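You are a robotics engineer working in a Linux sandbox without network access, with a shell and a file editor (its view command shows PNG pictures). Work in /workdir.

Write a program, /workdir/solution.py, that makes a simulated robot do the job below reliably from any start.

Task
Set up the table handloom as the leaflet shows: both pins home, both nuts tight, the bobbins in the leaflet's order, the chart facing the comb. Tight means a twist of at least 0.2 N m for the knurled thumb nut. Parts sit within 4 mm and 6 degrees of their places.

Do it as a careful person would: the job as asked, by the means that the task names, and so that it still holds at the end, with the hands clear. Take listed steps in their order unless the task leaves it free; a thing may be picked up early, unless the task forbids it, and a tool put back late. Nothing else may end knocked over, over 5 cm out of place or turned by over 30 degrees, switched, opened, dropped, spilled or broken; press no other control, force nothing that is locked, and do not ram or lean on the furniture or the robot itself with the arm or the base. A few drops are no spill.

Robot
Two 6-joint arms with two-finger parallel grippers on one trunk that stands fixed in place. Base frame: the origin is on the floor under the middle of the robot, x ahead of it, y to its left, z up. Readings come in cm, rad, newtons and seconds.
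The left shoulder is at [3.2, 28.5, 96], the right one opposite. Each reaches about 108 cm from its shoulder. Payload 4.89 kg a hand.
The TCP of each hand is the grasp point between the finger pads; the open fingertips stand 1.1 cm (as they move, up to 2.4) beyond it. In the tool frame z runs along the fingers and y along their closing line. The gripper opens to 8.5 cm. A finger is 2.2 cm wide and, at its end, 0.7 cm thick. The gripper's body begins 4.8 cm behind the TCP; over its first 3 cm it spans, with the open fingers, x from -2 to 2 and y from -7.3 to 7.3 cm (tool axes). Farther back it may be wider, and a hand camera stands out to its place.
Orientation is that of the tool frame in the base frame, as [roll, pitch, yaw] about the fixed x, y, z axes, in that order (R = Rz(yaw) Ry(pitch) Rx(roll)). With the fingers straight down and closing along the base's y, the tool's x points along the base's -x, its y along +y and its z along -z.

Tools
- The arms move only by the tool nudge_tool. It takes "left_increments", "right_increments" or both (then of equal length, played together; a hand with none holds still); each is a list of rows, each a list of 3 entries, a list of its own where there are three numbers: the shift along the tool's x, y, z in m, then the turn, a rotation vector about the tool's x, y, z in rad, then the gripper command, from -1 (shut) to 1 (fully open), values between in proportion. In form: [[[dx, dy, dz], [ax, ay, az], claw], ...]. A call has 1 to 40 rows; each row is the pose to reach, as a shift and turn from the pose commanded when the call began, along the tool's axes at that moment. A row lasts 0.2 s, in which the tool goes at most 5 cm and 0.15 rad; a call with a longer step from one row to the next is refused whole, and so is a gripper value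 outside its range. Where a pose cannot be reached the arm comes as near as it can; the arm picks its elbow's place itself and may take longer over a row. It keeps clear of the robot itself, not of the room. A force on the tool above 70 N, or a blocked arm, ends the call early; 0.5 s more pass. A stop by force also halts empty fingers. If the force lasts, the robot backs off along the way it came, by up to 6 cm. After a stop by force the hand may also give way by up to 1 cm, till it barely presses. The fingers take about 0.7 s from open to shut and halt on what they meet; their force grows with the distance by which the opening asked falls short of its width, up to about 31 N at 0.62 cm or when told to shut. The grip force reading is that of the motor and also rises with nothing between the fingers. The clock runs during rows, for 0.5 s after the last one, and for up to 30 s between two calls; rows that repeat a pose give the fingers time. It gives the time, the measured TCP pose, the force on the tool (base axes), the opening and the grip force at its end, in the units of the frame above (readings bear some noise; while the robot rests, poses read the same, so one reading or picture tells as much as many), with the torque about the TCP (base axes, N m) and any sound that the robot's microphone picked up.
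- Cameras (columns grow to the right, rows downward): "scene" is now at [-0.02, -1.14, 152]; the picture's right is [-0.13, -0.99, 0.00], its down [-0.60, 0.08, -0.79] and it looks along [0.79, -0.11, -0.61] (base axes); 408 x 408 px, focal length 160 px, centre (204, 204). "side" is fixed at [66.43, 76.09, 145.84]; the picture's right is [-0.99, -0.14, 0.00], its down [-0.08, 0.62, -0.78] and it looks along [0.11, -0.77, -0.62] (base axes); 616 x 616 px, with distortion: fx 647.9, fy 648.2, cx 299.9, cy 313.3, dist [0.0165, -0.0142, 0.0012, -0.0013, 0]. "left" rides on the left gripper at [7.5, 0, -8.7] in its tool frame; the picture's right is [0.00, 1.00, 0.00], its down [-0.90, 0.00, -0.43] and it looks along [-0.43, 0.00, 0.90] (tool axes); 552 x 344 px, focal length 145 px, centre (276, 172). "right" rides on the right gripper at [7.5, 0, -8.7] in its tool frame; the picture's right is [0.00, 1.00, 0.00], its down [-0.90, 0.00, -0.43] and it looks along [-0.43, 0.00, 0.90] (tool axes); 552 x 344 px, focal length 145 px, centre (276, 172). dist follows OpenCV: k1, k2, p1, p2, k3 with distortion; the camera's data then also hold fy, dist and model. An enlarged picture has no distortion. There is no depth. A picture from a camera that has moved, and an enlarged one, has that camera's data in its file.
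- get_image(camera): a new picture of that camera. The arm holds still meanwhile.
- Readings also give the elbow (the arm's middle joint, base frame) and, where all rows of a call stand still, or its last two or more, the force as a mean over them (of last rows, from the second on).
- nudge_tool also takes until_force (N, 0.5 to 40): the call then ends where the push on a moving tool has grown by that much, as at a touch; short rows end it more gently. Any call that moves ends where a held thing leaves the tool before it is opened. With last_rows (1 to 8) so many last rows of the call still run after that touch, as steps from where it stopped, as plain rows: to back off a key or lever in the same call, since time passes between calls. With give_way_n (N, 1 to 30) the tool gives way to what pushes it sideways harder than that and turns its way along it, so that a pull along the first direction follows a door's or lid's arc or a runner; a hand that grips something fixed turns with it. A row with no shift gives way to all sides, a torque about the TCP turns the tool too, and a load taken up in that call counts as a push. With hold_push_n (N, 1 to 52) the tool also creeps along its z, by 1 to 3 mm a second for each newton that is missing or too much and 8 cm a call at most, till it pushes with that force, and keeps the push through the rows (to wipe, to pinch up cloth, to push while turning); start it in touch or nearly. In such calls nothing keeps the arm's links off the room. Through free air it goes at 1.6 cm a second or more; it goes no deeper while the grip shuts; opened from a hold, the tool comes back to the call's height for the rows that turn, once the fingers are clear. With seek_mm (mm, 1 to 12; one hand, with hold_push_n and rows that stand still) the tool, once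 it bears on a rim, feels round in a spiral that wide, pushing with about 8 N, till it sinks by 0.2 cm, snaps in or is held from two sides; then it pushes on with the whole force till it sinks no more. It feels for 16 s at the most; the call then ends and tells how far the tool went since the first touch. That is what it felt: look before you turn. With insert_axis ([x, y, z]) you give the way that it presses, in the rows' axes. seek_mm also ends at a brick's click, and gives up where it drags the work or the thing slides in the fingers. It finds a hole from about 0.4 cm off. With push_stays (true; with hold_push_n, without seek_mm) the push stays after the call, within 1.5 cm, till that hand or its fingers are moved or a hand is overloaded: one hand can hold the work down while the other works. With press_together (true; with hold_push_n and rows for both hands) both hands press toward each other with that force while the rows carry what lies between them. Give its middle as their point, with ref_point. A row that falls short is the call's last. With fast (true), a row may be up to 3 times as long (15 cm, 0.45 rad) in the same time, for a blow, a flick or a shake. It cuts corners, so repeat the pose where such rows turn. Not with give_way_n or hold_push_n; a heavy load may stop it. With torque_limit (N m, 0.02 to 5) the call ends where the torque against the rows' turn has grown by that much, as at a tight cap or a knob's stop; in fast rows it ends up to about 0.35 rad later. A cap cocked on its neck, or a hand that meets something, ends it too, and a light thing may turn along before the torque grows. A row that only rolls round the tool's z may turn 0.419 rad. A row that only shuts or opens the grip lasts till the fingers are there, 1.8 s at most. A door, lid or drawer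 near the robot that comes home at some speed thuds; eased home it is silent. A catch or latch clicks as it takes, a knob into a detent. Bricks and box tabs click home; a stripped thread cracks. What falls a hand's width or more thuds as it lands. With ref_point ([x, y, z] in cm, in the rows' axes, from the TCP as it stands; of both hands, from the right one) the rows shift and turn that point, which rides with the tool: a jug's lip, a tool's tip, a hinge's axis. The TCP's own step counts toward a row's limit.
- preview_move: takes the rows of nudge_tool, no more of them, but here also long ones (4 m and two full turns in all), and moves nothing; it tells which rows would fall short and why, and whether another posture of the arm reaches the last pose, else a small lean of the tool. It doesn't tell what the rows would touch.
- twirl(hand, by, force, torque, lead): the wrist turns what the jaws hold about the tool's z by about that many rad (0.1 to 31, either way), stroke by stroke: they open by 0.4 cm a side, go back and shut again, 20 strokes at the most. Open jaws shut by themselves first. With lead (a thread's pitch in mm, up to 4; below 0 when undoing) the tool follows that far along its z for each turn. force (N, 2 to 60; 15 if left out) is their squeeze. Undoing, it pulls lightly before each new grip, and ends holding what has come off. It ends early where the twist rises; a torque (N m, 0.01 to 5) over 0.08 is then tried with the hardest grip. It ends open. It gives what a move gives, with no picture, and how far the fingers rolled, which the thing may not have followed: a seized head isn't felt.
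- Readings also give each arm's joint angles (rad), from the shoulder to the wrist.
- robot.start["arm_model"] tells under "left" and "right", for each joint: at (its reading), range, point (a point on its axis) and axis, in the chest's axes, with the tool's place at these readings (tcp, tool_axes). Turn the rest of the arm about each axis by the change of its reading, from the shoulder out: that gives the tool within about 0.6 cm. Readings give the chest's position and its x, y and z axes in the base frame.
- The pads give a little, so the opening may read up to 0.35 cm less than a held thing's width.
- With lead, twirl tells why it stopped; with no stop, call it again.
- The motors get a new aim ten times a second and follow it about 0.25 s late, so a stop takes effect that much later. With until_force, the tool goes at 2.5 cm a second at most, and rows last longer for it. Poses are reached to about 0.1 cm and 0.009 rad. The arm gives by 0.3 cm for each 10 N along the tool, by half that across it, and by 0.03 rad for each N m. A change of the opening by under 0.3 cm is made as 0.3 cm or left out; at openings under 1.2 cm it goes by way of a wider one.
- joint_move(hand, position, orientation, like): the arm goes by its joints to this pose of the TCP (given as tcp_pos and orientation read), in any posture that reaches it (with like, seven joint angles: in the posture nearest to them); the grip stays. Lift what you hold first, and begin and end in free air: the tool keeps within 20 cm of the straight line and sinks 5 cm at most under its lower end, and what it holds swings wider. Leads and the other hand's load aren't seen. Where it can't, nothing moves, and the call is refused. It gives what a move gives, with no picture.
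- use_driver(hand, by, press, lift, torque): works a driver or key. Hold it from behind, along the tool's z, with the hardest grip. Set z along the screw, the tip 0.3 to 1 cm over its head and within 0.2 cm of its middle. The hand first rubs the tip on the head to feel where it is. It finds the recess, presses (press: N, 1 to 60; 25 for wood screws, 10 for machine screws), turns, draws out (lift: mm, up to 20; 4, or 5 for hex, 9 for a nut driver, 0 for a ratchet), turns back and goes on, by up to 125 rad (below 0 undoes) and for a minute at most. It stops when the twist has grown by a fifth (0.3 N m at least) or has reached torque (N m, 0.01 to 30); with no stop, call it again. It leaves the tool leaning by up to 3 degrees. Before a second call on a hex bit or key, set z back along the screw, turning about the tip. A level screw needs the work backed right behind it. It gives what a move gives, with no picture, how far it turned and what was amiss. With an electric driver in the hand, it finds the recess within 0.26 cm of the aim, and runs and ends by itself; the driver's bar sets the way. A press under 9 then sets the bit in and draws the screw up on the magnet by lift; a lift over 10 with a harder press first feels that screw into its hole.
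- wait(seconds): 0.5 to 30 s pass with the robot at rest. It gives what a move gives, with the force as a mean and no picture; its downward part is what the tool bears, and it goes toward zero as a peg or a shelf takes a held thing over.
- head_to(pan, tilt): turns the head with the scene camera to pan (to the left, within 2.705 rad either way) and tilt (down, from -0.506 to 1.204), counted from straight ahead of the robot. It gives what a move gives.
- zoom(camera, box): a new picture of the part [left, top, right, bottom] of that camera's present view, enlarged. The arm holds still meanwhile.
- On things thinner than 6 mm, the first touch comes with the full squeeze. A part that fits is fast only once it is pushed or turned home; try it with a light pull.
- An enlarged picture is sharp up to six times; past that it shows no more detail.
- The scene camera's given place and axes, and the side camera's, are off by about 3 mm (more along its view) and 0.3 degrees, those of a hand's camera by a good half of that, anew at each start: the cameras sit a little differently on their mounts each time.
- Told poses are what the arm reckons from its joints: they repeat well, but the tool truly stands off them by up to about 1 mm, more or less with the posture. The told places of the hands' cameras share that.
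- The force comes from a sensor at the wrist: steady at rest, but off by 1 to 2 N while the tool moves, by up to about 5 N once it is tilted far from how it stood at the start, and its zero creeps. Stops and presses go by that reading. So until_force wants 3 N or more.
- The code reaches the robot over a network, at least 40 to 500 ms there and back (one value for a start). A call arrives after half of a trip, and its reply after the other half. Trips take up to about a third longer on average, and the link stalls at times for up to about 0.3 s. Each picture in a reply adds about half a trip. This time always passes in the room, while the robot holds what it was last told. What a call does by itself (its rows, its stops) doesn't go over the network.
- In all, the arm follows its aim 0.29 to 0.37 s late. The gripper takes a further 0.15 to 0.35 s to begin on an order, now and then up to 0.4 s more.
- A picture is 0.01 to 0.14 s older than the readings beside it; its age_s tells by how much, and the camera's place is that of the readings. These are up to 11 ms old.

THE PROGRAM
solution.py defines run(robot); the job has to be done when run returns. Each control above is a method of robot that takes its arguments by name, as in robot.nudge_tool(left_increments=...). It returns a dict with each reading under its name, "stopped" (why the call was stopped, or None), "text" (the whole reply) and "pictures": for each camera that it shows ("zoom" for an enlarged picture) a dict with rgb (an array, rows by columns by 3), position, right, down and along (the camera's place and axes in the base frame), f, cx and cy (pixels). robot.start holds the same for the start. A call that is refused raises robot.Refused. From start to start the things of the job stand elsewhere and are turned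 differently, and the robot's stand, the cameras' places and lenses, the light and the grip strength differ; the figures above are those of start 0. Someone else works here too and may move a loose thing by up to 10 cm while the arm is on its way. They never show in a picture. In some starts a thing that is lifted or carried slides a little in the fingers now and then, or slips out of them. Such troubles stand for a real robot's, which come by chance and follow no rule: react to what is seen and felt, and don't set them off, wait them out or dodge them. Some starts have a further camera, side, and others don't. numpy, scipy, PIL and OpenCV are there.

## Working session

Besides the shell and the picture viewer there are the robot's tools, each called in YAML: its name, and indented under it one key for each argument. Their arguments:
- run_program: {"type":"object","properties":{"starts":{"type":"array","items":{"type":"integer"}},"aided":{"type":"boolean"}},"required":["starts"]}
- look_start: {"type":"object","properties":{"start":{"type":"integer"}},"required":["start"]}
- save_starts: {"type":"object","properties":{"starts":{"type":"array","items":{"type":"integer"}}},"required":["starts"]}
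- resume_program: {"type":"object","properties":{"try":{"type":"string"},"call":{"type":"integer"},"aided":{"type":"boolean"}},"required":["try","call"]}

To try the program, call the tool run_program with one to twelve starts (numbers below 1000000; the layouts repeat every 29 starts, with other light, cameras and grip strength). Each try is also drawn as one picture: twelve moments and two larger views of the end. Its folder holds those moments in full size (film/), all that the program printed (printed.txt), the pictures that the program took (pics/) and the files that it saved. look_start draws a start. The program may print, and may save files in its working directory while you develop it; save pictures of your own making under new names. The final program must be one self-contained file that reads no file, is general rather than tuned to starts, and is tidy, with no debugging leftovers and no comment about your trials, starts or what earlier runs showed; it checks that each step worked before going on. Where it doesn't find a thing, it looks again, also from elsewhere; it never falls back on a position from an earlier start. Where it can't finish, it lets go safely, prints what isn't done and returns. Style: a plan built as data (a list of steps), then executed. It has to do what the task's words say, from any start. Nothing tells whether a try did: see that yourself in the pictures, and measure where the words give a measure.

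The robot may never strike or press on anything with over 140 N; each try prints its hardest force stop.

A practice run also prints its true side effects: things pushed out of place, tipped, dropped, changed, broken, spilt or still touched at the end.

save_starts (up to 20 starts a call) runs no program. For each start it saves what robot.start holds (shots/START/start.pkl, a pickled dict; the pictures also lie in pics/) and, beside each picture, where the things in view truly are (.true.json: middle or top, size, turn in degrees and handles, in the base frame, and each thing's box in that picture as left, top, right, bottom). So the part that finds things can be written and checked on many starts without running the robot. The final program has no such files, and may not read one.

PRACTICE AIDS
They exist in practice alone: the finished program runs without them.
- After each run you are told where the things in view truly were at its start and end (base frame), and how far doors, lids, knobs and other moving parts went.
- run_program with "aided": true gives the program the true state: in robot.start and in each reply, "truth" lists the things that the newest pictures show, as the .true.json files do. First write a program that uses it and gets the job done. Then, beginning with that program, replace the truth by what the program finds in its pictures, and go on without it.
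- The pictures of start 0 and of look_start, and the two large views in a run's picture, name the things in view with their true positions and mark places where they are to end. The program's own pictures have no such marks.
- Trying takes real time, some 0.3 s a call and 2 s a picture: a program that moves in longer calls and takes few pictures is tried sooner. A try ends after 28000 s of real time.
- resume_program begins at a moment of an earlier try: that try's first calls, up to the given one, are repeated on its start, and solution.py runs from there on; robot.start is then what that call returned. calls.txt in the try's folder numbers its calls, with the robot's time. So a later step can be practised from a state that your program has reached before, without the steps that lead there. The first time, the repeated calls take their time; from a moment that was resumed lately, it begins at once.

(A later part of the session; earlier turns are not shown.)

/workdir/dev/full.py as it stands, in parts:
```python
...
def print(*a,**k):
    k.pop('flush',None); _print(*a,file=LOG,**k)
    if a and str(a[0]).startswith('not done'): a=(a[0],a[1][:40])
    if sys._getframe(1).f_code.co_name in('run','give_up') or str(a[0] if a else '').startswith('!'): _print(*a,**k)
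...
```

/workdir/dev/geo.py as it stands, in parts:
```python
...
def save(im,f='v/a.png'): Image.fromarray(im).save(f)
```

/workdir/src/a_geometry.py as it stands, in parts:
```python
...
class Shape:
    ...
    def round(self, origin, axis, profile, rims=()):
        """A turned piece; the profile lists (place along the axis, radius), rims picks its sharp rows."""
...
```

View /workdir/runs/028_start325/film.png

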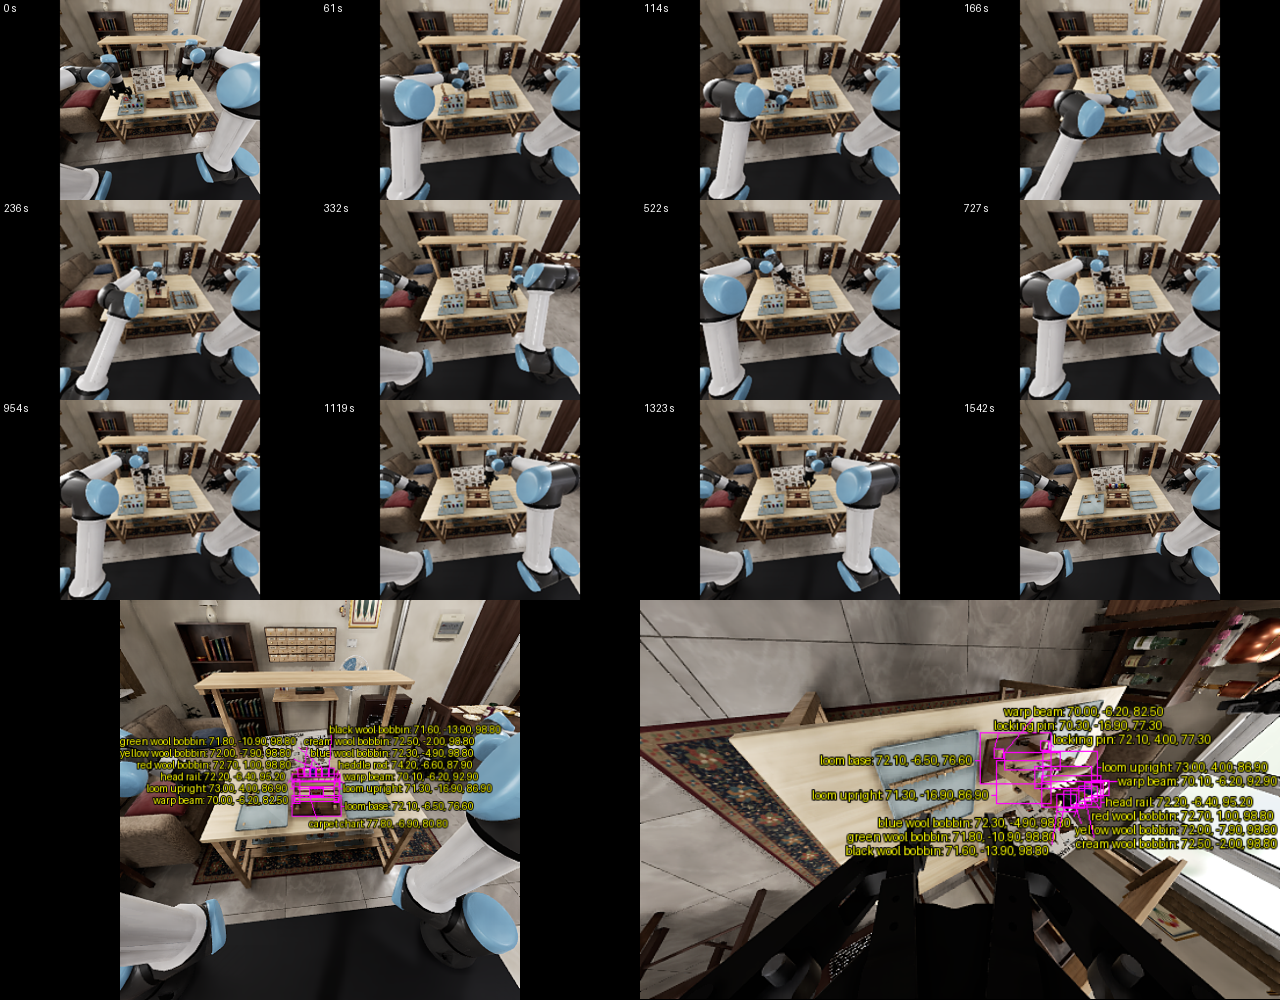

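```bash
cd /workdir; grep "  stock" runs/028_start325/log.txt | cut -c1-420; python3 - <<'E'
import pickle,numpy as np
from scipy.spatial.transform import Rotation
import glob
np.set_printoptions(precision=2,suppress=True)
for r in sorted(glob.glob('/workdir/runs/02[128]_start*')):
    fs=sorted(glob.glob(r+'/state_*.pkl'),key=lambda f:int(f.split('_')[-1][:-4]))
    s=pickle.load(open(fs[2],'rb'))
    for t in s['things']:
        if t['name']=='head rail': print(r[-12:],t['local'][:3,3],Rotation.from_matrix(t['local'][:3,:3]).as_euler('xyz',degrees=True),round(t['extra']['support'],2))
E
python3 - <<'E'
from PIL import Image
a=Image.open('/workdir/runs/028_start325/fit043.jpg'); print(a.size); b=Image.open('/workdir/runs/028_start325/fit044.jpg'); print(b.size)
c=Image.new('RGB',(max(a.width,b.width),a.height+b.height)); c.paste(a,(0,0)); c.paste(b,(0,a.height)); c.save('/workdir/v/a.png')
E
```

```text
  stock base0.71/6.6 tray0.49/6.5 rack0.53/6.2 leaf0.79/5.8 upri0.79/7.4 upri0.77/6.8 char0.79/6.4 comb0.75/6.7 bobb0.87/7.8 bobb0.86/7.6 bobb0.85/7.5 bobb0.83/8.0 bobb0.84/6.2 bobb0.82/7.5 pin0.76/6.2 pin0.73/6.3 nut0.82/8.0 nut0.84/7.5 head0.83/6.6 beam0.78/5.9 beam0.70/5.4 rod0.79/6.7 rod0.79/6.9 missing []
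  stock base0.61/6.5 tray0.48/6.5 rack0.53/6.1 leaf0.80/5.7 upri0.72/6.5 upri0.73/6.0 char0.76/6.0 comb0.58/6.4 bobb0.86/7.6 bobb0.85/7.5 bobb0.86/7.5 bobb0.82/7.5 bobb0.77/6.9 bobb0.81/7.5 pin0.69/5.6 pin0.76/4.7 nut0.83/8.2 nut0.80/8.3 head0.24/2.8 beam0.67/5.0 beam0.70/5.6 rod0.66/5.4 rod0.71/6.3 missing []
  stock base0.61/6.5 tray0.50/6.5 rack0.57/6.1 leaf0.79/5.7 upri0.73/6.5 upri0.73/6.0 char0.77/6.0 comb0.60/6.4 bobb0.86/7.6 bobb0.87/7.5 bobb0.87/7.5 bobb0.85/7.5 bobb0.77/6.8 bobb0.80/7.5 pin0.70/5.6 pin0.73/4.7 nut0.82/8.2 nut0.83/8.3 head0.22/2.8 beam0.69/5.0 beam0.71/5.6 rod0.63/5.4 rod0.71/6.3 missing []
  stock base0.62/6.5 tray0.50/6.5 rack0.62/6.2 leaf0.82/5.5 upri0.72/6.5 upri0.73/6.0 char0.78/6.0 comb0.63/6.4 bobb0.83/7.6 bobb0.83/7.5 bobb0.81/5.0 bobb0.81/7.5 bobb0.78/6.9 bobb0.81/6.9 pin0.71/5.6 pin0.75/4.8 nut0.78/5.4 nut0.81/8.3 head0.46/9.1 beam0.68/5.0 beam0.68/5.6 rod0.60/5.4 rod0.70/6.3 missing []
021_start204 [ 87.06 -22.75  75.5 ] [-0.57  0.02 11.24] 0.75
021_start205 [ 80.5  -21.98  75.58] [ 1.   -0.27  0.79] 0.75
021_start207 [ 77.97 -18.73  75.58] [-0.22 -0.04 -0.96] 0.78
021_start208 [ 71.93 -29.96  75.54] [  0.3    1.23 171.78] 0.71
021_start209 [ 75.9  -26.31  75.5 ] [ 1.1   0.01 -0.32] 0.73
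021_start211 [ 80.07 -13.28  75.54] [  0.03   0.01 174.94] 0.79
021_start212 [ 87.29 -28.99  75.62] [ 0.73 -0.03 -0.86] 0.74
021_start213 [ 72.52 -30.95  75.55] [ 1.04 -0.03 -0.19] 0.71
021_start214 [ 73.25 -21.07  75.55] [ -0.42   0.14 171.83] 0.76
021_start215 [ 79.46 -27.96  75.62] [ 0.97  0.07 -1.25] 0.73
021_start216 [ 74.47 -27.97  75.62] [0.27 0.04 0.01] 0.78
021_start223 [ 73.85 -21.54  75.6 ] [ -0.94   0.14 165.29] 0.73
022_start304 [ 78.73 -17.74  75.59] [ 0.33 -0.09  1.34] 0.77
022_start305 [ 78.77 -22.35  75.71] [-0.68  0.08  5.01] 0.74
022_start306 [ 78.05 -29.66  75.67] [0.84 0.07 0.95] 0.74
022_start307 [ 73.43 -29.75  75.59] [  7.73  -0.26 177.7 ] 0.72
022_start308 [ 80.55 -22.03  75.66] [  0.42  -0.02 175.36] 0.77
022_start309 [ 85.71 -21.56  75.61] [ 0.64  0.1  -0.99] 0.76
022_start311 [ 80.62 -33.38  75.57] [-0.04  0.08 -0.87] 0.76
022_start312 [ 79.27 -21.89  75.64] [ -0.93  -0.09 177.67] 0.75
022_start313 [ 79.72 -31.97  75.62] [  0.18   0.03 171.37] 0.74
022_start314 [ 75.57 -18.37  75.57] [ -0.35   0.05 177.58] 0.79
022_start315 [ 77.16 -20.72  75.57] [-7.48 -0.6   2.32] 0.69
022_start316 [ 72.57 -13.84  75.64] [0.59 0.02 1.52] 0.76
028_start317 [ 79.91 -17.2   75.62] [ -0.    -0.09 176.28] 0.76
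028_start318 [ 80.84 -20.78  75.6 ] [-0.61  0.06  2.35] 0.74
028_start319 [ 85.07 -28.61  75.59] [0.59 0.03 1.06] 0.78
028_start320 [ 87.16 -22.7   75.53] [-1.8  -0.05 11.42] 0.71
028_start321 [ 80.58 -22.07  75.59] [0.23 0.13 0.56] 0.74
028_start322 [ 76.56 -24.46  75.62] [-7.48  1.49 14.02] 0.71
028_start323 [ 77.95 -18.76  75.55] [-0.59 -0.04 -0.98] 0.79
028_start324 [ 71.8  -30.04  75.55] [ -0.22   1.13 171.84] 0.74
028_start325 [ 75.86 -26.46  76.78] [178.49  -0.03  -0.27] 0.83
028_start326 [ 78.23 -15.84  77.75] [ 145.51   -3.36 -147.5 ] 0.74
028_start340 [ 80.72 -33.25  75.74] [ 1.18 -0.15 -0.52] 0.63
028_start342 [ 79.87 -31.91  75.56] [ -0.49   0.17 171.44] 0.73
(555, 344)
(1521, 408)
```

View /workdir/v/a.png

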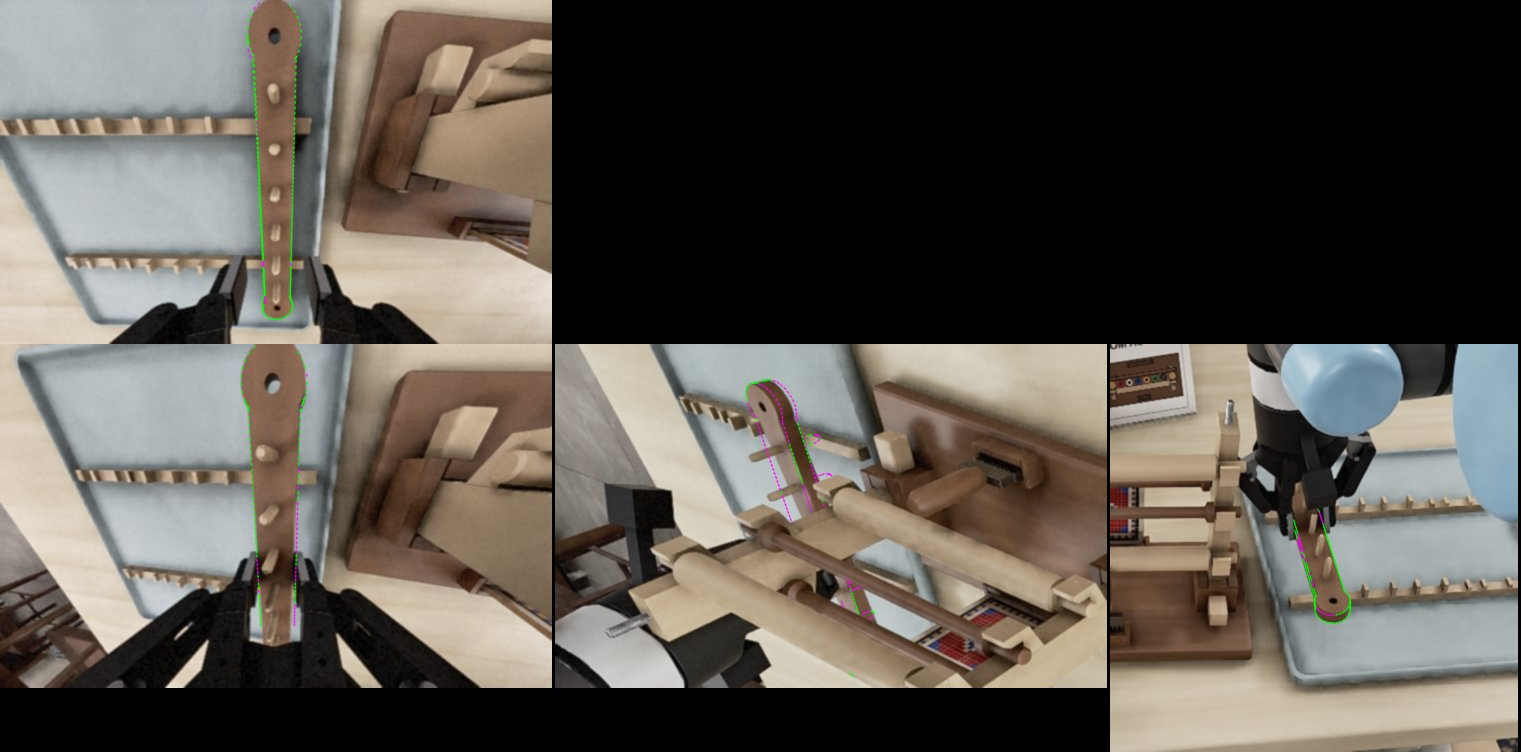

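```bash
cd /workdir; dev/L 028_start323 "== put the right nut" 26 200; grep "  stock" runs/028_start323/log.txt | tail -1| cut -c1-420; echo; dev/L 028_start324 "== put the right pin" 32 200
```

```text
== put the right nut in place call 358 t806.9 cpu79
 > close_in t806.9 left
  fit56 nut 0.59/2.8 d[ 0.   -0.04  0.04][ 0.   0.1 -0. ]
  t818.5 left -> [87.35 34.31 77.71][180.   0. 180.] err[ 0.05  0.01 -0.04] F[1.0, 0.8, -0.4] gap4.05 
  weight nut 1.1
 > lay_down t822.7 left
 > set_down t822.7 left
  t832.8 left -> [70.05 -0.   76.86][180.    0.4 180. ] err[0.03 0.04 0.22] F[0.4, 0.8, 0.6] gap2.67 stopped in row 10 (left hand): the force on the tool changed by as much as was asked; the commanded
 > close_in t843.0 right
  fit57 nut 0.70/2.8 d[-0.09  0.05  0.31][ 0. -0. -0.]
  t852.7 right -> [69.91  0.05 77.36][180.   0. 180.] err[-0.05 -0.01 -0.06] F[0.0, 0.1, -0.3] gap4.0 
  weight nut 1.6
 > line_up t856.8 right right nut
put the right nut in place: the nut slipped out of the fingers
== find the parts and read the leaflet call 380 t859.3 cpu84
! lost nut 0.70/2.8 at [70.58  0.43 87.25]
== put the right nut in place call 396 t865.4 cpu87
 > make_room t865.4 nut
put the right nut in place: no grip gets at the nut
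== find the parts and read the leaflet call 396 t865.4 cpu93
== put the right nut in place call 410 t865.4 cpu95
 > make_room t865.4 nut
put the right nut in place: no grip gets at the nut
== find the parts and read the leaflet call 410 t865.4 cpu100
== put the right nut in place call 424 t865.4 cpu102
 > make_room t865.4 nut
  stock base0.62/7.2 tray0.58/6.6 rack0.61/6.3 leaf0.72/5.5 upri0.71/6.8 upri0.69/6.9 char0.72/4.6 comb0.62/6.6 bobb0.82/7.2 bobb0.83/7.6 bobb0.85/7.6 bobb0.83/7.5 bobb0.81/7.2 bobb0.79/5.3 pin0.77/5.6 pin0.69/5.8 nut0.58/7.9 head0.64/8.3 beam0.64/5.8 beam0.65/5.9 rod0.59/6.8 rod0.66/5.8 nut0.68/3.6 missing []

== put the right pin in place call 97 t146.6 cpu35
 > close_in t146.6 left
  fit17 pin 0.74/1.7 d[-0.01 -0.17  0.  ][-0.2 -0.1 -0.1]
  t159.8 left -> [66.5  25.28 77.62][180.   22.6 -91.8] err[ 0.03 -0.01  0.02] F[-0.3, -1.2, 0.1] gap3.01 
  weight pin 0.9
 > line_up t164.2 left right pin
  fit18 base 0.52/5.6 d[-0.04  0.08 -0.01][-0. -0.  0.]; pin 0.55/4.0 d[ 0.17  0.01 -0.28][0.1 1.5 0. ]
 > find_in_hand t170.0 left
  find_in_hand pin None support 0.60 moved [ 0.09 -0.    0.02] 2.4deg [0.56 0.6 ]
  fit19 base 0.62/6.0 d[ 0.07 -0.03 -0.03][0. 0. 0.]; pin 0.63/3.9 d[ 0.03 -0.03 -0.05][-0.  -0.1 -0. ]
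 > find_in_hand t172.6 left
  find_in_hand pin None support 0.63 moved [0. 0. 0.] 0.0deg [0.63 0.63]
  t176.9 left -> [ 69.77 -18.11  79.65][-180.    26.2  175.9] err[ 0.02 -0.06 -0.01] F[-0.8, 0.4, -0.9] gap1.61 
  fit20 base 0.53/5.8 d[ 0.07  0.01 -0.01][-0.  -0.   0.1]; pin 0.63/3.5 d[-0.05  0.03 -0.03][-0.  -0.1  0.1]
  t180.7 left -> [ 73.2  -18.4   79.63][-180.    26.2  175.9] err[ 0.05  0.01 -0.  ] F[-1.2, 0.3, -0.8] gap1.61 
  fit21 base 0.58/5.8 d[-0.   -0.03  0.03][ 0.  -0.   0.2]; pin 0.64/3.4 d[-0.06 -0.03 -0.01][ 0.   0.3 -0.1]
  t187.0 left -> [ 74.39 -18.46  79.63][-180.    26.2  175.9] err[-0.18  0.01  0.07] F[-5.9, 0.7, 1.0] gap1.61 
  fit22 base 0.59/5.8 d[-0.1   0.05  0.03][-0.  -0.   0.2]; pin 0.67/2.7 d[ 0.07  0.02 -0.09][-0.  -0.   0.1]
  fit23 base 0.57/6.7 d[ 0.21 -0.06 -0.01][-0.1  0.1  0.3]; pin 0.70/3.9 d[ 0.05  0.02 -0.06][ 2.2 -0.4  0.5]
  is_seated pin False support 0.71 moved [ 0.01  0.05 -0.01] 1.3deg [0.71 0.56 0.36 0.17 0.15]
put the right pin in place: the right pin is not in its seat
== find the parts and read the leaflet call 132 t192.0 cpu38
== put the right pin in place call 150 t202.5 cpu39
  fit24 base 0.55/7.3 d[ 0.03 -0.1  -0.06][-0.  -0.2 -0. ]; pin 0.73/6.1 d[ 0.08 -0.21 -0.35][ 3.5  2.9 -1. ]
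  is_seated pin True support 0.69 moved [-0.01  0.04  0.06] 2.2deg [0.73 0.69 0.37 0.24 0.17]
== put the comb in place call 155 t212.8 cpu40
 > close_in t212.8 left
  fit25 comb 0.77/2.4 d[-0.03 -0.04  0.05][-0.1 -0.2  0.6]
  t223.1 left -> [79.83 14.98 81.73][180.   15.  178.1] err[-0.03  0.02 -0.07] F[-0.4, 0.3, 0.4] gap2.97 
 > find_in_hand t227.2 left
  find_in_hand comb None support 0.66 moved [-0.03  0.02  0.04] 1.5deg [0.66 0.66 0.66 0.39 0.47 0.38 0.39]
  pic26
```

```bash
cd /workdir; dev/L 028_start324 "== put the left nut" 100 170 | grep -v "twirl\|find_in_hand t"; grep "  stock" runs/028_start324/log.txt | grep -o "nut[0-9./]* nut[0-9./]*\|nut[0-9./]*" | tr '\n' ' '
```

```text
== put the left nut in place call 302 t475.4 cpu70
 > close_in t483.1 left
  fit51 nut 0.66/2.8 d[ 0.08 -0.08  0.11][0. 0. 0.]
  t493.7 left -> [86.19 11.87 77.72][180.   0. 105.] err[-0.01  0.02  0.  ] F[-0.8, -0.8, 0.8] gap3.99 
  weight nut 0.9
 > line_up t497.9 left left nut
put the left nut in place: the nut slipped out of the fingers
== find the parts and read the leaflet call 311 t499.8 cpu72
! lost nut 0.66/2.8 at [86.19 11.85 90.49]
== put the left nut in place call 329 t506.8 cpu74
 > close_in t516.5 left
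  fit52 nut 0.67/2.8 d[-0.02 -0.07  0.13][ 0.  0. -0.]
  t526.0 left -> [86.51 24.27 77.71][180.   0. 180.] err[-0.06 -0.02 -0.02] F[-0.3, 0.6, -0.2] gap3.99 
  weight nut 2.0
 > line_up t530.2 left left nut
  fit53 base 0.59/6.2 d[ 0.08 -0.12 -0.01][ 0.1 -0.1  0. ]; nut 0.66/7.1 d[ 0.05 -0.08 -0.  ][-0.6 -0.   0. ]; upright 0.70/6.3 d[ 0.09 -0.12  0.01][ 0.  -0.1  0.1]
  find_in_hand nut None support 0.66 moved [-0. -0. -0.] 0.0deg [0.66 0.66 0.47]
  t539.6 left -> [ 80.74   2.14 100.03][-179.9   -0.5   86.8] err[0.01 0.07 0.66] F[-0.6, 0.0, 0.9] gap2.69 stopped in row 9 (left hand): the force on the tool changed by
  fit54 base 0.63/6.7 d[-0.03 -0.06  0.  ][-0.   0.1 -0. ]; nut 0.67/7.9 d[-0.04 -0.13 -0.05][0. 0. 0.]; upright 0.71/6.4 d[-0.04 -0.07 -0.  ][-0.  -0.  -0.6]
  is_seated nut True support 0.67 moved [-0. -0.  0.] 0.3deg [0.67 0.67 0.35 0.29 0.35]
== tighten the left nut call 347 t547.7 cpu77
  fit55 base 0.62/6.4 d[ 0.05  0.06 -0.04][ 0. -0. -0.]; nut 0.66/7.7 d[ 0.04  0.05 -0.02][ 0.1 -0.1 -0. ]; upright 0.73/6.2 d[ 0.05  0.07 -0.03][ 0.  -0.   0.2]
  t558.2 left -> [ 80.79   2.02 100.35][-179.9    0.1   86.7] err[ 0.01 -0.02  0.03] F[-0.1, 1.4, 0.2] gap3.81 
== put the right nut in place call 398 t859.0 cpu78
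 > make_room t859.0 nut
 > close_in t859.0 left
  fit56 bobbin 0.77/2.5 d[-0.03 -0.07 -0.01][-0.  0. -0.]
  t881.7 left -> [72.47 20.16 78.19][ 180.    15.  -120.2] err[0.03 0.02 0.03] F[0.2, -0.1, 0.0] gap3.74 
  find_in_hand bobbin None support 0.70 moved [-0.01  0.05 -0.05] 0.5deg [0.7  0.71 0.4  0.31 0.24]
  pic57
  weight bobbin 0.9
 > lay_down t885.9 left
 > set_down t885.9 left
  t894.1 left -> [69.63 -0.03 77.55][-179.9   14.3 -180. ] err[0.06 0.06 0.06] F[0.0, 0.3, 0.8] gap2.24 
 > make_room t898.3 nut
 > close_in t898.3 left
  fit58 bobbin 0.71/2.6 d[-0.01 -0.06 -0.02][-0.  0. -0.]
  t917.3 left -> [72.54 16.09 77.75][ 180.     0.  -135.3] err[ 0.02 -0.03  0.02] F[-0.6, 0.2, 0.9] gap3.92 
  find_in_hand bobbin None support 0.68 moved [-0.    0.03  0.03] 0.3deg [0.68 0.69 0.67 0.31 0.25]
  pic59
  weight bobbin 1.2
 > lay_down t921.5 left
 > set_down t921.5 left
  t928.7 left -> [63.98 -0.02 77.02][-180.    -0.3  180. ] err[ 0.01 -0.02  0.14] F[-1.5, -0.1, 2.9] gap2.42 
 > make_room t932.9 nut
 > close_in t932.9 left
  fit60 bobbin 0.75/2.5 d[-0.01 -0.04  0.01][-0.  0. -0.]
  t949.8 left -> [72.64 24.73 77.7 ][ 180.    15.  -134.9] err[0.01 0.02 0.01] F[-0.5, -0.8, -0.3] gap3.88 
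  find_in_hand bobbin None support 0.67 moved [-0.04  0.04  0.02] 0.5deg [0.67 0.65 0.47 0.28 0.25 0.32]
  pic61
  weight bobbin 0.1
 > lay_down t954.0 left
 > set_down t954.0 left
  t962.1 left -> [69.78 -6.05 76.98][-180.    14.5 -180. ] err[-0.   -0.02  0.13] F[-1.1, 0.2, 2.7] gap2.42 
 > make_room t966.3 nut
put the right nut in place: no grip gets at the nut
== find the parts and read the leaflet call 440 t966.3 cpu114
! lost nut 0.04/7.4 at [72.62 20.42 74.65]
== put the right nut in place call 459 t982.3 cpu117
 > close_in t997.6 left
  fit62 nut 0.61/2.6 d[ 0.05 -0.05 -0.07][-0.  -0.   0.5]
  t1006.5 left -> [83.35 12.13 77.68][-180.    -0.1 -155.8] err[ 0.03 -0.04 -0.  ] F[-0.5, -0.2, 0.5] gap3.88 
  weight nut 1.1
 > lay_down t1010.7 left
 > hand_over t1010.7 left
 > close_in t1019.6 right
  fit63 nut 0.70/2.6 d[-0.    0.05  0.07][0.1 0.  0. ]
  t1029.8 right -> [ 65.33  -2.33 101.03][ 150.2   -0.1 -150.2] err[-0.03 -0.01 -0.  ] F[1.1, 0.5, -0.9] gap3.99 
 > line_up t1039.8 right right nut
  fit64 base 0.57/6.4 d[-0.    0.17 -0.07][ 0.1 -0.1  0.1]; nut 0.68/7.3 d[-0.02  0.11 -0.06][ 0.3 -0.   0. ]; upright 0.72/6.4 d[ 0.01  0.17 -0.08][ 0.1 -0.2  0.1]
  find_in_hand nut None support 0.68 moved [ 0.  0. -0.] 0.0deg [0.68 0.7  0.63]
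  t1047.4 right -> [ 79.53 -18.92 100.02][179.8  -0.2 -93.2] err[ 0.02 -0.02  1.31] F[0.5, 0.8, 0.1] gap2.62 stopped in row 8 (right hand): the force on the tool changed 
 > line_up t1048.8 right right nut
  fit65 base 0.58/6.4 d[ 0.   -0.   -0.02][-0. -0.  0.]; nut 0.68/7.3 d[ 0.03  0.02 -0.03][ 0.3 -0.1 -0. ]; upright 0.70/6.4 d[ 0.01 -0.   -0.03][-0.  0.  0.]
  find_in_hand nut None support 0.67 moved [ 0. -0.  0.] 0.0deg [0.67 0.47 0.7  0.52]
  t1052.5 right -> [ 79.52 -18.92 100.02][179.7  -0.5 -93.1] err[0.05 0.02 1.32] F[0.0, 0.9, -0.3] gap2.62 stopped in row 8 (right hand): the force on the tool changed by
 > line_up t1053.9 right right nut
  fit66 base 0.58/6.4 d[-0.01 -0.03 -0.02][-0. -0. -0.]; nut 0.70/7.3 d[-0.02 -0.05 -0.03][ 0.3 -0.1  0. ]; upright 0.71/6.3 d[-0.02 -0.03 -0.02][-0.   0.  -0.1]
  find_in_hand nut None support 0.70 moved [-0.  0.  0.] 0.0deg [0.7  0.49 0.72 0.45]
  t1057.6 right -> [ 79.54 -18.88 100.03][179.7  -0.8 -93.2] err[0.04 0.02 1.32] F[0.0, 0.8, 0.7] gap2.62 stopped in row 8 (right hand): the force on the tool changed by 
put the right nut in place: the right nut does not go in
== find the parts and read the leaflet call 493 t1059.0 cpu130
== put the right nut in place call 511 t1065.8 cpu132
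 > line_up t1073.6 right right nut
  fit67 base 0.58/6.5 d[-0.03  0.13 -0.07][ 0.1 -0.   0.1]; nut 0.69/7.3 d[ 0.01 -0.01  0.07][ 0.3 -0.1 -0. ]; upright 0.72/6.3 d[-0.01  0.14 -0.09][ 0.1 -0.   0.1]
  find_in_hand nut None support 0.70 moved [ 0.  0. -0.] 0.1deg [0.7  0.71 0.65]
  t1082.0 right -> [ 79.54 -18.85  99.99][179.6  -1.1 -93.2] err[ 0.04 -0.01  1.36] F[0.9, 0.4, -0.2] gap2.62 stopped in row 8 (right hand): the force on the tool changed
 > line_up t1083.4 right right nut
  fit68 base 0.59/6.4 d[-0.02 -0.02  0.02][-0. -0. -0.]; nut 0.69/7.3 d[-0.03 -0.01  0.  ][ 0.2 -0.1  0. ]; upright 0.70/6.3 d[-0.02 -0.02  0.02][-0.1  0.  -0.1]
nut0.85/7.5 nut0.79/7.3 nut0.82/5.2 nut0.80/7.0 nut0.85/5.9 nut0.78/5.0 nut0.56/7.9 nut0.69/5.0 nut0.55/7.9 nut0.70/7.5 nut0.55/7.9 nut0.72/7.5 nut0.54/7.9 nut0.72/7.4 nut0.55/7.9 nut0.72/7.5 nut0.55/7.9 nut0.72/7.4 
```

```bash
cd /workdir; ls runs/028_start323/stock* ; python3 - <<'E'
import pickle,numpy as np
from scipy.spatial.transform import Rotation
np.set_printoptions(precision=2,suppress=True)
s=pickle.load(open('/workdir/runs/028_start323/state_396.pkl','rb'))
for t in s['things']:
    if t['name'] in('nut','base'): print(t['name'],t['anchor'],t['local'][:3,3],Rotation.from_matrix(t['local'][:3,:3]).as_euler('xyz',degrees=True),round(t['extra']['support'],2))
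from PIL import Image
a=Image.open('/workdir/runs/028_start323/stock_380.jpg'); print(a.size)
a.resize((a.width*2//3,a.height*2//3)).save('/workdir/v/a.png')
b=Image.open('/workdir/runs/028_start324/fit062.jpg'); c=Image.open('/workdir/runs/028_start324/fit052.jpg')
d=Image.new('RGB',(b.width+c.width,b.height)); d.paste(b,(0,0)); d.paste(c,(b.width,0)); d.save('/workdir/v/b.png')
E
```

```text
runs/028_start323/stock_380.jpg
runs/028_start323/stock_396.jpg
runs/028_start323/stock_410.jpg
runs/028_start323/stock_424.jpg
runs/028_start323/stock_438.jpg
runs/028_start323/stock_452.jpg
runs/028_start323/stock_6.jpg
base None [83.67  2.51 73.96] [ -0.03  -0.1  -92.26] 0.62
nut 0 [-10.46   0.04  23.1 ] [0. 0. 0.] 0.58
nut None [89.85 28.49 75.92] [90.01 -0.   -2.63] 0.62
(1700, 1790)
```

View /workdir/v/a.png

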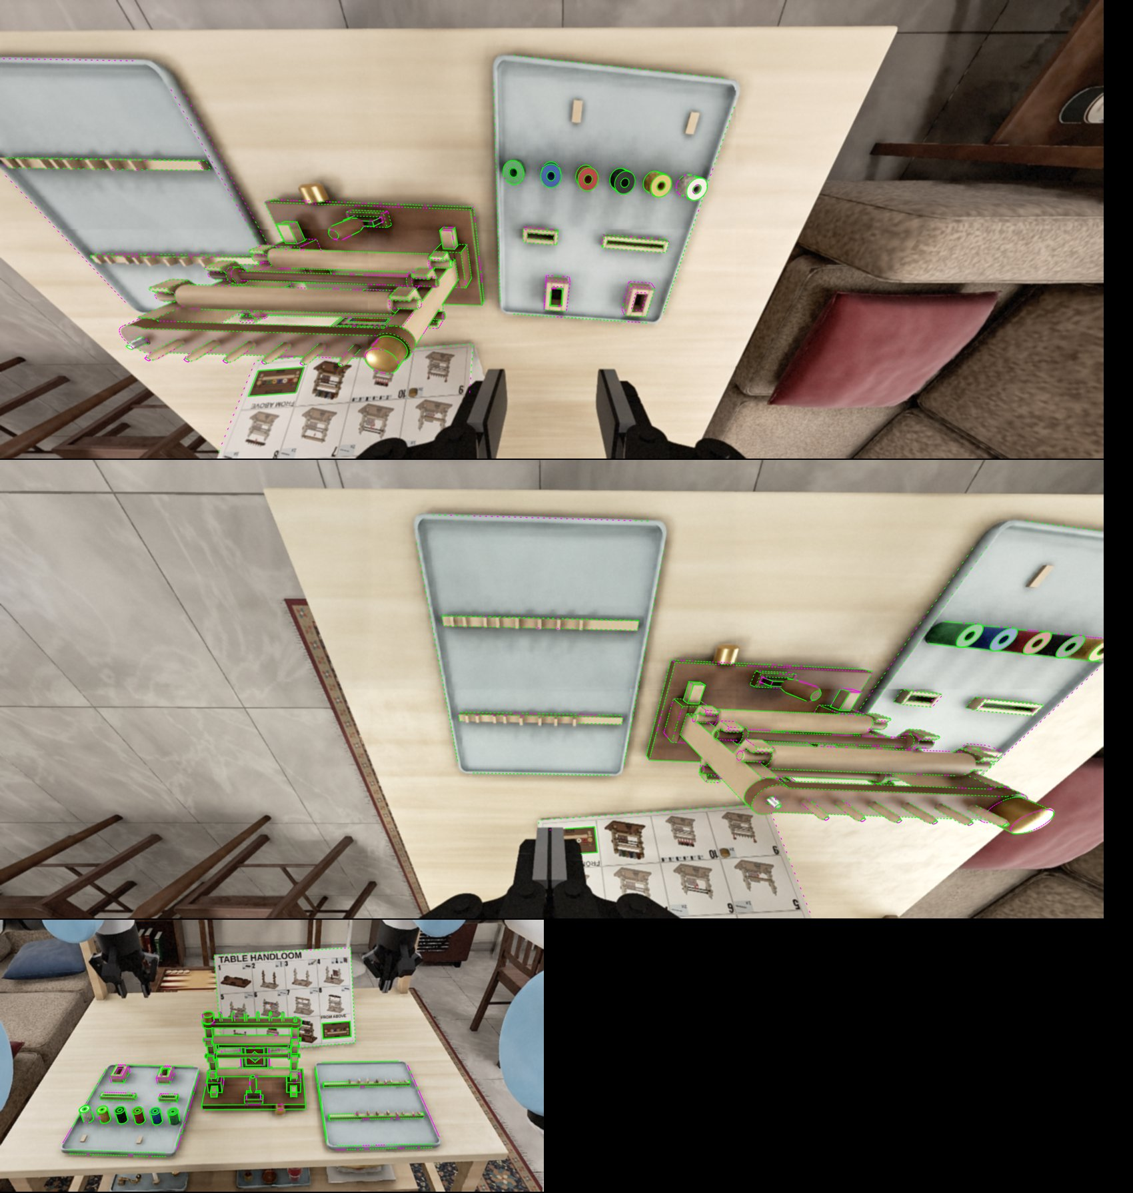

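View /workdir/v/b.png

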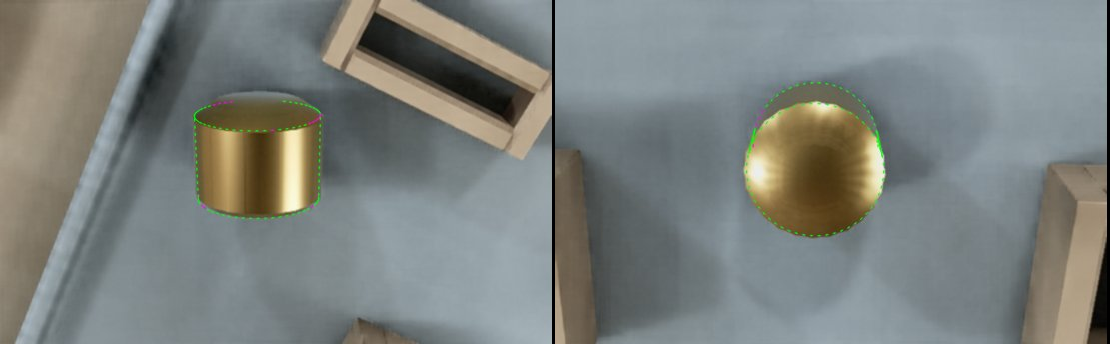

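```bash
cd /workdir; dev/L 028_start340 "== stand the base" 14 170 | grep -v "twirl\|find_in_hand t"; echo ...; dev/L 028_start340 "== put the chart" 64 190 | grep -v "twirl\|find_in_hand t"; grep "  stock" runs/028_start340/log.txt | cut -c1-400 | head -3
```

```text
== stand the base within reach call 35 t42.7 cpu38
 > slide t42.7 base
 > close_in t54.1 right
  fit3 base 0.15/2.9 d[ 0.05  0.23 -0.19][-0.1 -0.2  0.6]
stand the base within reach: the base is not where it was
== find the parts and read the leaflet call 39 t59.9 cpu39
! lost base 0.15/7.2 at [ 88.63 -12.26  76.59]
== put the left upright in place call 55 t65.5 cpu44
 > close_in t76.1 left
  fit4 upright 0.69/2.0 d[-0.03 -0.03 -0.01][-0.  -0.2 -0.2]
  t85.0 left -> [90.53 13.4  93.3 ][179.9  15.1 178.2] err[0.04 0.06 0.02] F[-1.2, 0.4, 0.8] gap3.04 
  find_in_hand upright None support 0.75 moved [-0.02  0.03 -0.24] 0.1deg [0.75 0.75 0.75 0.39 0.4  0.33 0.36]
  pic5
...
== put the chart in place call 189 t261.5 cpu59
 > close_in t261.5 left
  fit30 chart 0.76/1.2 d[ 0.01 -0.11  0.02][-0.1  0.2  0. ]
  t276.0 left -> [82.77 24.3  83.35][-180.    30.    88.3] err[-0.02 -0.03  0.02] F[-1.0, -1.2, -0.7] gap1.84 
  find_in_hand chart None support 0.75 moved [0.04 0.11 0.01] 0.8deg [0.75 0.75 0.75 0.53 0.47 0.51 0.47]
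  pic31
  weight chart -0.1
 > line_up t280.2 left chart
  fit32 base 0.67/6.4 d[-0.01 -0.05  0.02][-0.1 -0.1  0. ]; chart 0.84/5.2 d[-0.01 -0.07  0.07][-0.3  0.  -0.4]
  find_in_hand chart None support 0.85 moved [-0.  0.  0.] 0.1deg [0.85 0.85 0.85 0.6  0.58 0.46 0.44]
  t291.3 left -> [ 84.55 -12.12  84.28][179.9  29.8  87.5] err[ 0.05 -0.02  1.69] F[-1.4, -1.2, 0.8] gap0.4 stopped in row 14 (left hand): the force on the tool changed by as much as was ask
 > line_up t293.2 left chart
  fit33 base 0.67/6.4 d[-0.01 -0.   -0.01][ 0. -0.  0.]; chart 0.87/5.2 d[-0.03 -0.02 -0.01][ 0.  -0.  -0.2]
  find_in_hand chart None support 0.87 moved [ 0. -0. -0.] 0.0deg [0.87 0.87]
  t298.7 left -> [ 84.57 -12.1   84.28][180.   29.8  87.7] err[-0.02  0.05  2.03] F[-1.6, -1.0, 0.0] gap0.4 stopped in row 13 (left hand): the force on the tool changed by as much as was ask
 > line_up t300.4 left chart
  fit34 base 0.65/6.4 d[-0.    0.04  0.07][ 0.1 -0.  -0. ]; chart 0.85/5.1 d[ 0.    0.05 -0.48][-2.5  0.1 -0. ]
  find_in_hand chart None support 0.86 moved [-0.  0. -0.] 0.0deg [0.86 0.87]
  fit35 base 0.66/6.3 d[-0.01 -0.   -0.02][-0.  0. -0.]; chart 0.87/5.4 d[-0.01  0.02 -0.06][-0.4 -0.  -0. ]
  find_in_hand chart None support 0.87 moved [-0.  0. -0.] 0.0deg [0.87 0.87 0.87 0.61 0.53 0.54]
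  t308.6 left -> [ 84.56 -12.22  84.91][180.   26.9  87.7] err[0.01 0.06 1.6 ] F[-0.9, 0.2, 1.0] gap0.4 stopped in row 15 (left hand): the force on the tool changed by as much as was asked; 
put the chart in place: the chart does not go in
== find the parts and read the leaflet call 219 t310.5 cpu68
== put the chart in place call 236 t321.4 cpu70
 > line_up t328.0 left chart
  fit36 base 0.65/6.3 d[ 0.01 -0.03  0.02][-0.  -0.1  0.1]; chart 0.86/5.4 d[0.02 0.01 0.  ][-0.  -0.1 -0.1]
  find_in_hand chart None support 0.86 moved [ 0. -0. -0.] 0.0deg [0.86 0.86 0.86 0.58 0.52 0.55]
  t338.9 left -> [ 84.57 -12.23  84.88][-179.9   26.9   87.8] err[0.01 0.   1.65] F[-1.1, -1.1, 0.6] gap0.4 stopped in row 14 (left hand): the force on the tool changed by as much as was ask
 > line_up t340.8 left chart
  fit37 base 0.64/6.3 d[-0.03 -0.02  0.02][-0.  0.  0.]; chart 0.86/5.3 d[-0.03  0.01 -0.  ][-0.1  0.1  0.2]
  find_in_hand chart None support 0.86 moved [ 0. -0. -0.] 0.0deg [0.86 0.86]
  t346.4 left -> [ 84.57 -12.26  84.9 ][180.   26.8  87.7] err[0.01 0.08 1.63] F[-1.3, -1.5, 0.5] gap0.4 stopped in row 14 (left hand): the force on the tool changed by as much as was asked;
 > line_up t348.4 left chart
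  fit38 base 0.66/6.3 d[ 0.04 -0.01 -0.02][-0. -0.  0.]; chart 0.86/5.3 d[ 0.04 -0.03  0.04][-0.  -0.  -0.1]
  find_in_hand chart None support 0.86 moved [-0. -0. -0.] 0.0deg [0.86 0.86]
  t354.1 left -> [ 84.56 -12.24  84.85][-180.    26.8   87.8] err[ 0.03 -0.01  1.66] F[-1.9, -1.6, 0.4] gap0.4 stopped in row 15 (left hand): the force on the tool changed by as much as was 
put the chart in place: the chart does not go in
== find the parts and read the leaflet call 253 t356.1 cpu75
== put the chart in place call 269 t365.8 cpu77
 > line_up t372.4 left chart
  fit39 base 0.65/6.3 d[ 0.   -0.03  0.08][-0.  -0.1  0.1]; chart 0.63/5.2 d[-0.03  0.03 -0.17][-3.6  0.1 -0.1]
  find_in_hand chart None support 0.82 moved [-0.   -0.04 -0.49] 0.4deg [0.82 0.85 0.85 0.85 0.6  0.57]
  fit40 base 0.71/6.3 d[-0.   -0.11  0.03][-0.1 -0.  -0. ]; chart 0.84/5.4 d[ 0.01 -0.09  0.01][-0.5 -0.   0. ]
  find_in_hand chart None support 0.84 moved [ 0. -0. -0.] 0.0deg [0.84 0.84 0.84 0.58 0.6 ]
  t386.7 left -> [ 84.55 -12.38  85.63][180.   22.3  87.8] err[-0.01 -0.01  1.6 ] F[-1.5, -0.8, 0.3] gap0.4 stopped in row 14 (left hand): the force on the tool changed by as much as was ask
 > line_up t388.6 left chart
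  fit41 base 0.72/6.3 d[ 0.01  0.   -0.02][ 0.  0. -0.]; chart 0.85/5.4 d[-0.01  0.01 -0.04][-0. -0. -0.]
  find_in_hand chart None support 0.85 moved [ 0. -0.  0.] 0.0deg [0.85 0.85]
  t394.2 left -> [ 84.57 -12.39  85.65][-180.    22.3   87.8] err[-0.01  0.05  1.63] F[-1.4, -1.2, 0.3] gap0.4 stopped in row 14 (left hand): the force on the tool changed by as much as was 
 > line_up t396.2 left chart
  fit42 base 0.72/6.3 d[-0.02 -0.02 -0.01][-0.  0.  0.]; chart 0.84/5.4 d[0.02 0.01 0.02][-0.   0.   0.1]
  find_in_hand chart None support 0.84 moved [-0.  0.  0.] 0.0deg [0.84 0.84]
  stock base0.66/7.6 tray0.55/6.9 rack0.57/6.4 leaf0.69/5.4 upri0.67/7.7 upri0.70/7.6 char0.69/7.0 comb0.65/6.9 bobb0.67/8.0 bobb0.68/7.9 bobb0.68/7.9 bobb0.68/7.9 bobb0.69/7.9 bobb0.64/7.9 pin0.64/6.5 pin0.57/6.1 nut0.75/8.3 nut0.78/7.2 head0.63/8.4 beam0.69/6.5 beam0.55/6.4 rod0.67/7.5 rod0.47/5.3 missing []
  stock tray0.57/6.6 rack0.54/6.1 leaf0.71/5.5 upri0.75/7.6 upri0.77/7.0 char0.72/6.8 comb0.74/6.8 bobb0.76/7.5 bobb0.74/7.5 bobb0.76/7.5 bobb0.76/7.4 bobb0.73/7.2 bobb0.70/7.2 pin0.79/6.0 pin0.72/5.9 nut0.80/7.5 nut0.84/7.5 head0.74/8.5 beam0.72/5.9 beam0.53/5.4 rod0.69/6.8 rod0.37/5.3 base0.67/6.8 missing []
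  stock tray0.52/6.6 rack0.53/6.1 leaf0.71/5.6 upri0.74/7.0 upri0.68/6.9 char0.87/5.6 comb0.65/6.4 bobb0.75/7.5 bobb0.74/7.5 bobb0.75/7.4 bobb0.75/7.4 bobb0.74/7.2 bobb0.70/7.2 pin0.64/5.5 pin0.73/5.3 nut0.83/7.0 nut0.84/5.0 head0.71/8.5 beam0.73/5.9 beam0.54/5.4 rod0.66/6.7 rod0.44/6.2 base0.64/6.8 missing []
```

```bash
cd /workdir; dev/L 028_start342 "== put the comb" 30 190 | grep -v "twirl\|find_in_hand t"; grep -n "SOUND" runs/028_start342/log.txt | head; grep -c "" runs/028_start342/calls.txt; sed -n 158,175p runs/028_start342/calls.txt | cut -c1-200
```

```text
== put the comb in place call 159 t307.6 cpu43
 > close_in t313.9 left
  fit28 comb 0.63/2.3 d[-0.1   0.03  0.02][ 0.1 -0.   0.2]
  t324.0 left -> [82.63 10.86 81.56][ 179.9   30.  -180. ] err[-0.05 -0.06 -0.  ] F[0.7, 1.0, 0.7] gap3.0 
  find_in_hand comb None support 0.64 moved [0.17 0.01 0.  ] 1.5deg [0.64 0.65 0.48 0.44 0.33 0.4  0.33]
  pic29
  weight comb 1.3
 > line_up t328.9 left comb
  SOUND heard: thud
put the comb in place: the comb slipped out of the fingers
== find the parts and read the leaflet call 171 t335.2 cpu44
! lost comb 0.64/5.9 at [ 74.47 -12.3   86.8 ]
  SOUND heard: thud, thud
== put the comb in place call 187 t344.8 cpu62
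 > make_room t344.8 comb
 > close_in t376.6 left
  fit30 nut 0.69/2.5 d[-0.15 -0.01  0.06][-0. -0.  0.]
  t387.3 left -> [88.65 20.34 77.9 ][ 180.   15. -180.] err[-0.02  0.05 -0.03] F[0.2, 0.6, 0.5] gap4.0 
  weight nut 1.6
 > lay_down t392.1 left
 > set_down t392.1 left
  t400.3 left -> [69.34 -0.   77.09][-180.    14.9 -180. ] err[-0.04  0.06  0.25] F[0.9, 0.6, 1.5] gap2.68 stopped in row 9 (left hand): the force on the tool changed by as much as was asked
 > make_room t404.9 comb
put the comb in place: no grip gets at the comb
== find the parts and read the leaflet call 199 t404.9 cpu67
! lost comb 0.48/5.9 at [94.17 26.81 75.43]
== put the comb in place call 215 t413.7 cpu85
 > close_in t443.3 left
  fit31 comb 0.44/2.0 d[-0.19  0.36 -0.08][  2.3 -11.1  -0.2]
103:  SOUND heard: thud
107:  SOUND heard: thud, thud
313
158 308.5 s zoom
159 309.1 s zoom
160 313.9 s nudge_tool
161 317.2 s nudge_tool
162 319.0 s nudge_tool
163 319.4 s zoom
164 321.0 s nudge_tool
165 324.0 s nudge_tool
166 326.4 s nudge_tool
167 328.9 s nudge_tool
168 329.3 s zoom
169 329.8 s zoom
170 330.4 s zoom
171 335.2 s nudge_tool
172 341.2 s nudge_tool
173 344.8 s nudge_tool
174 345.1 s zoom
175 345.7 s zoom
```

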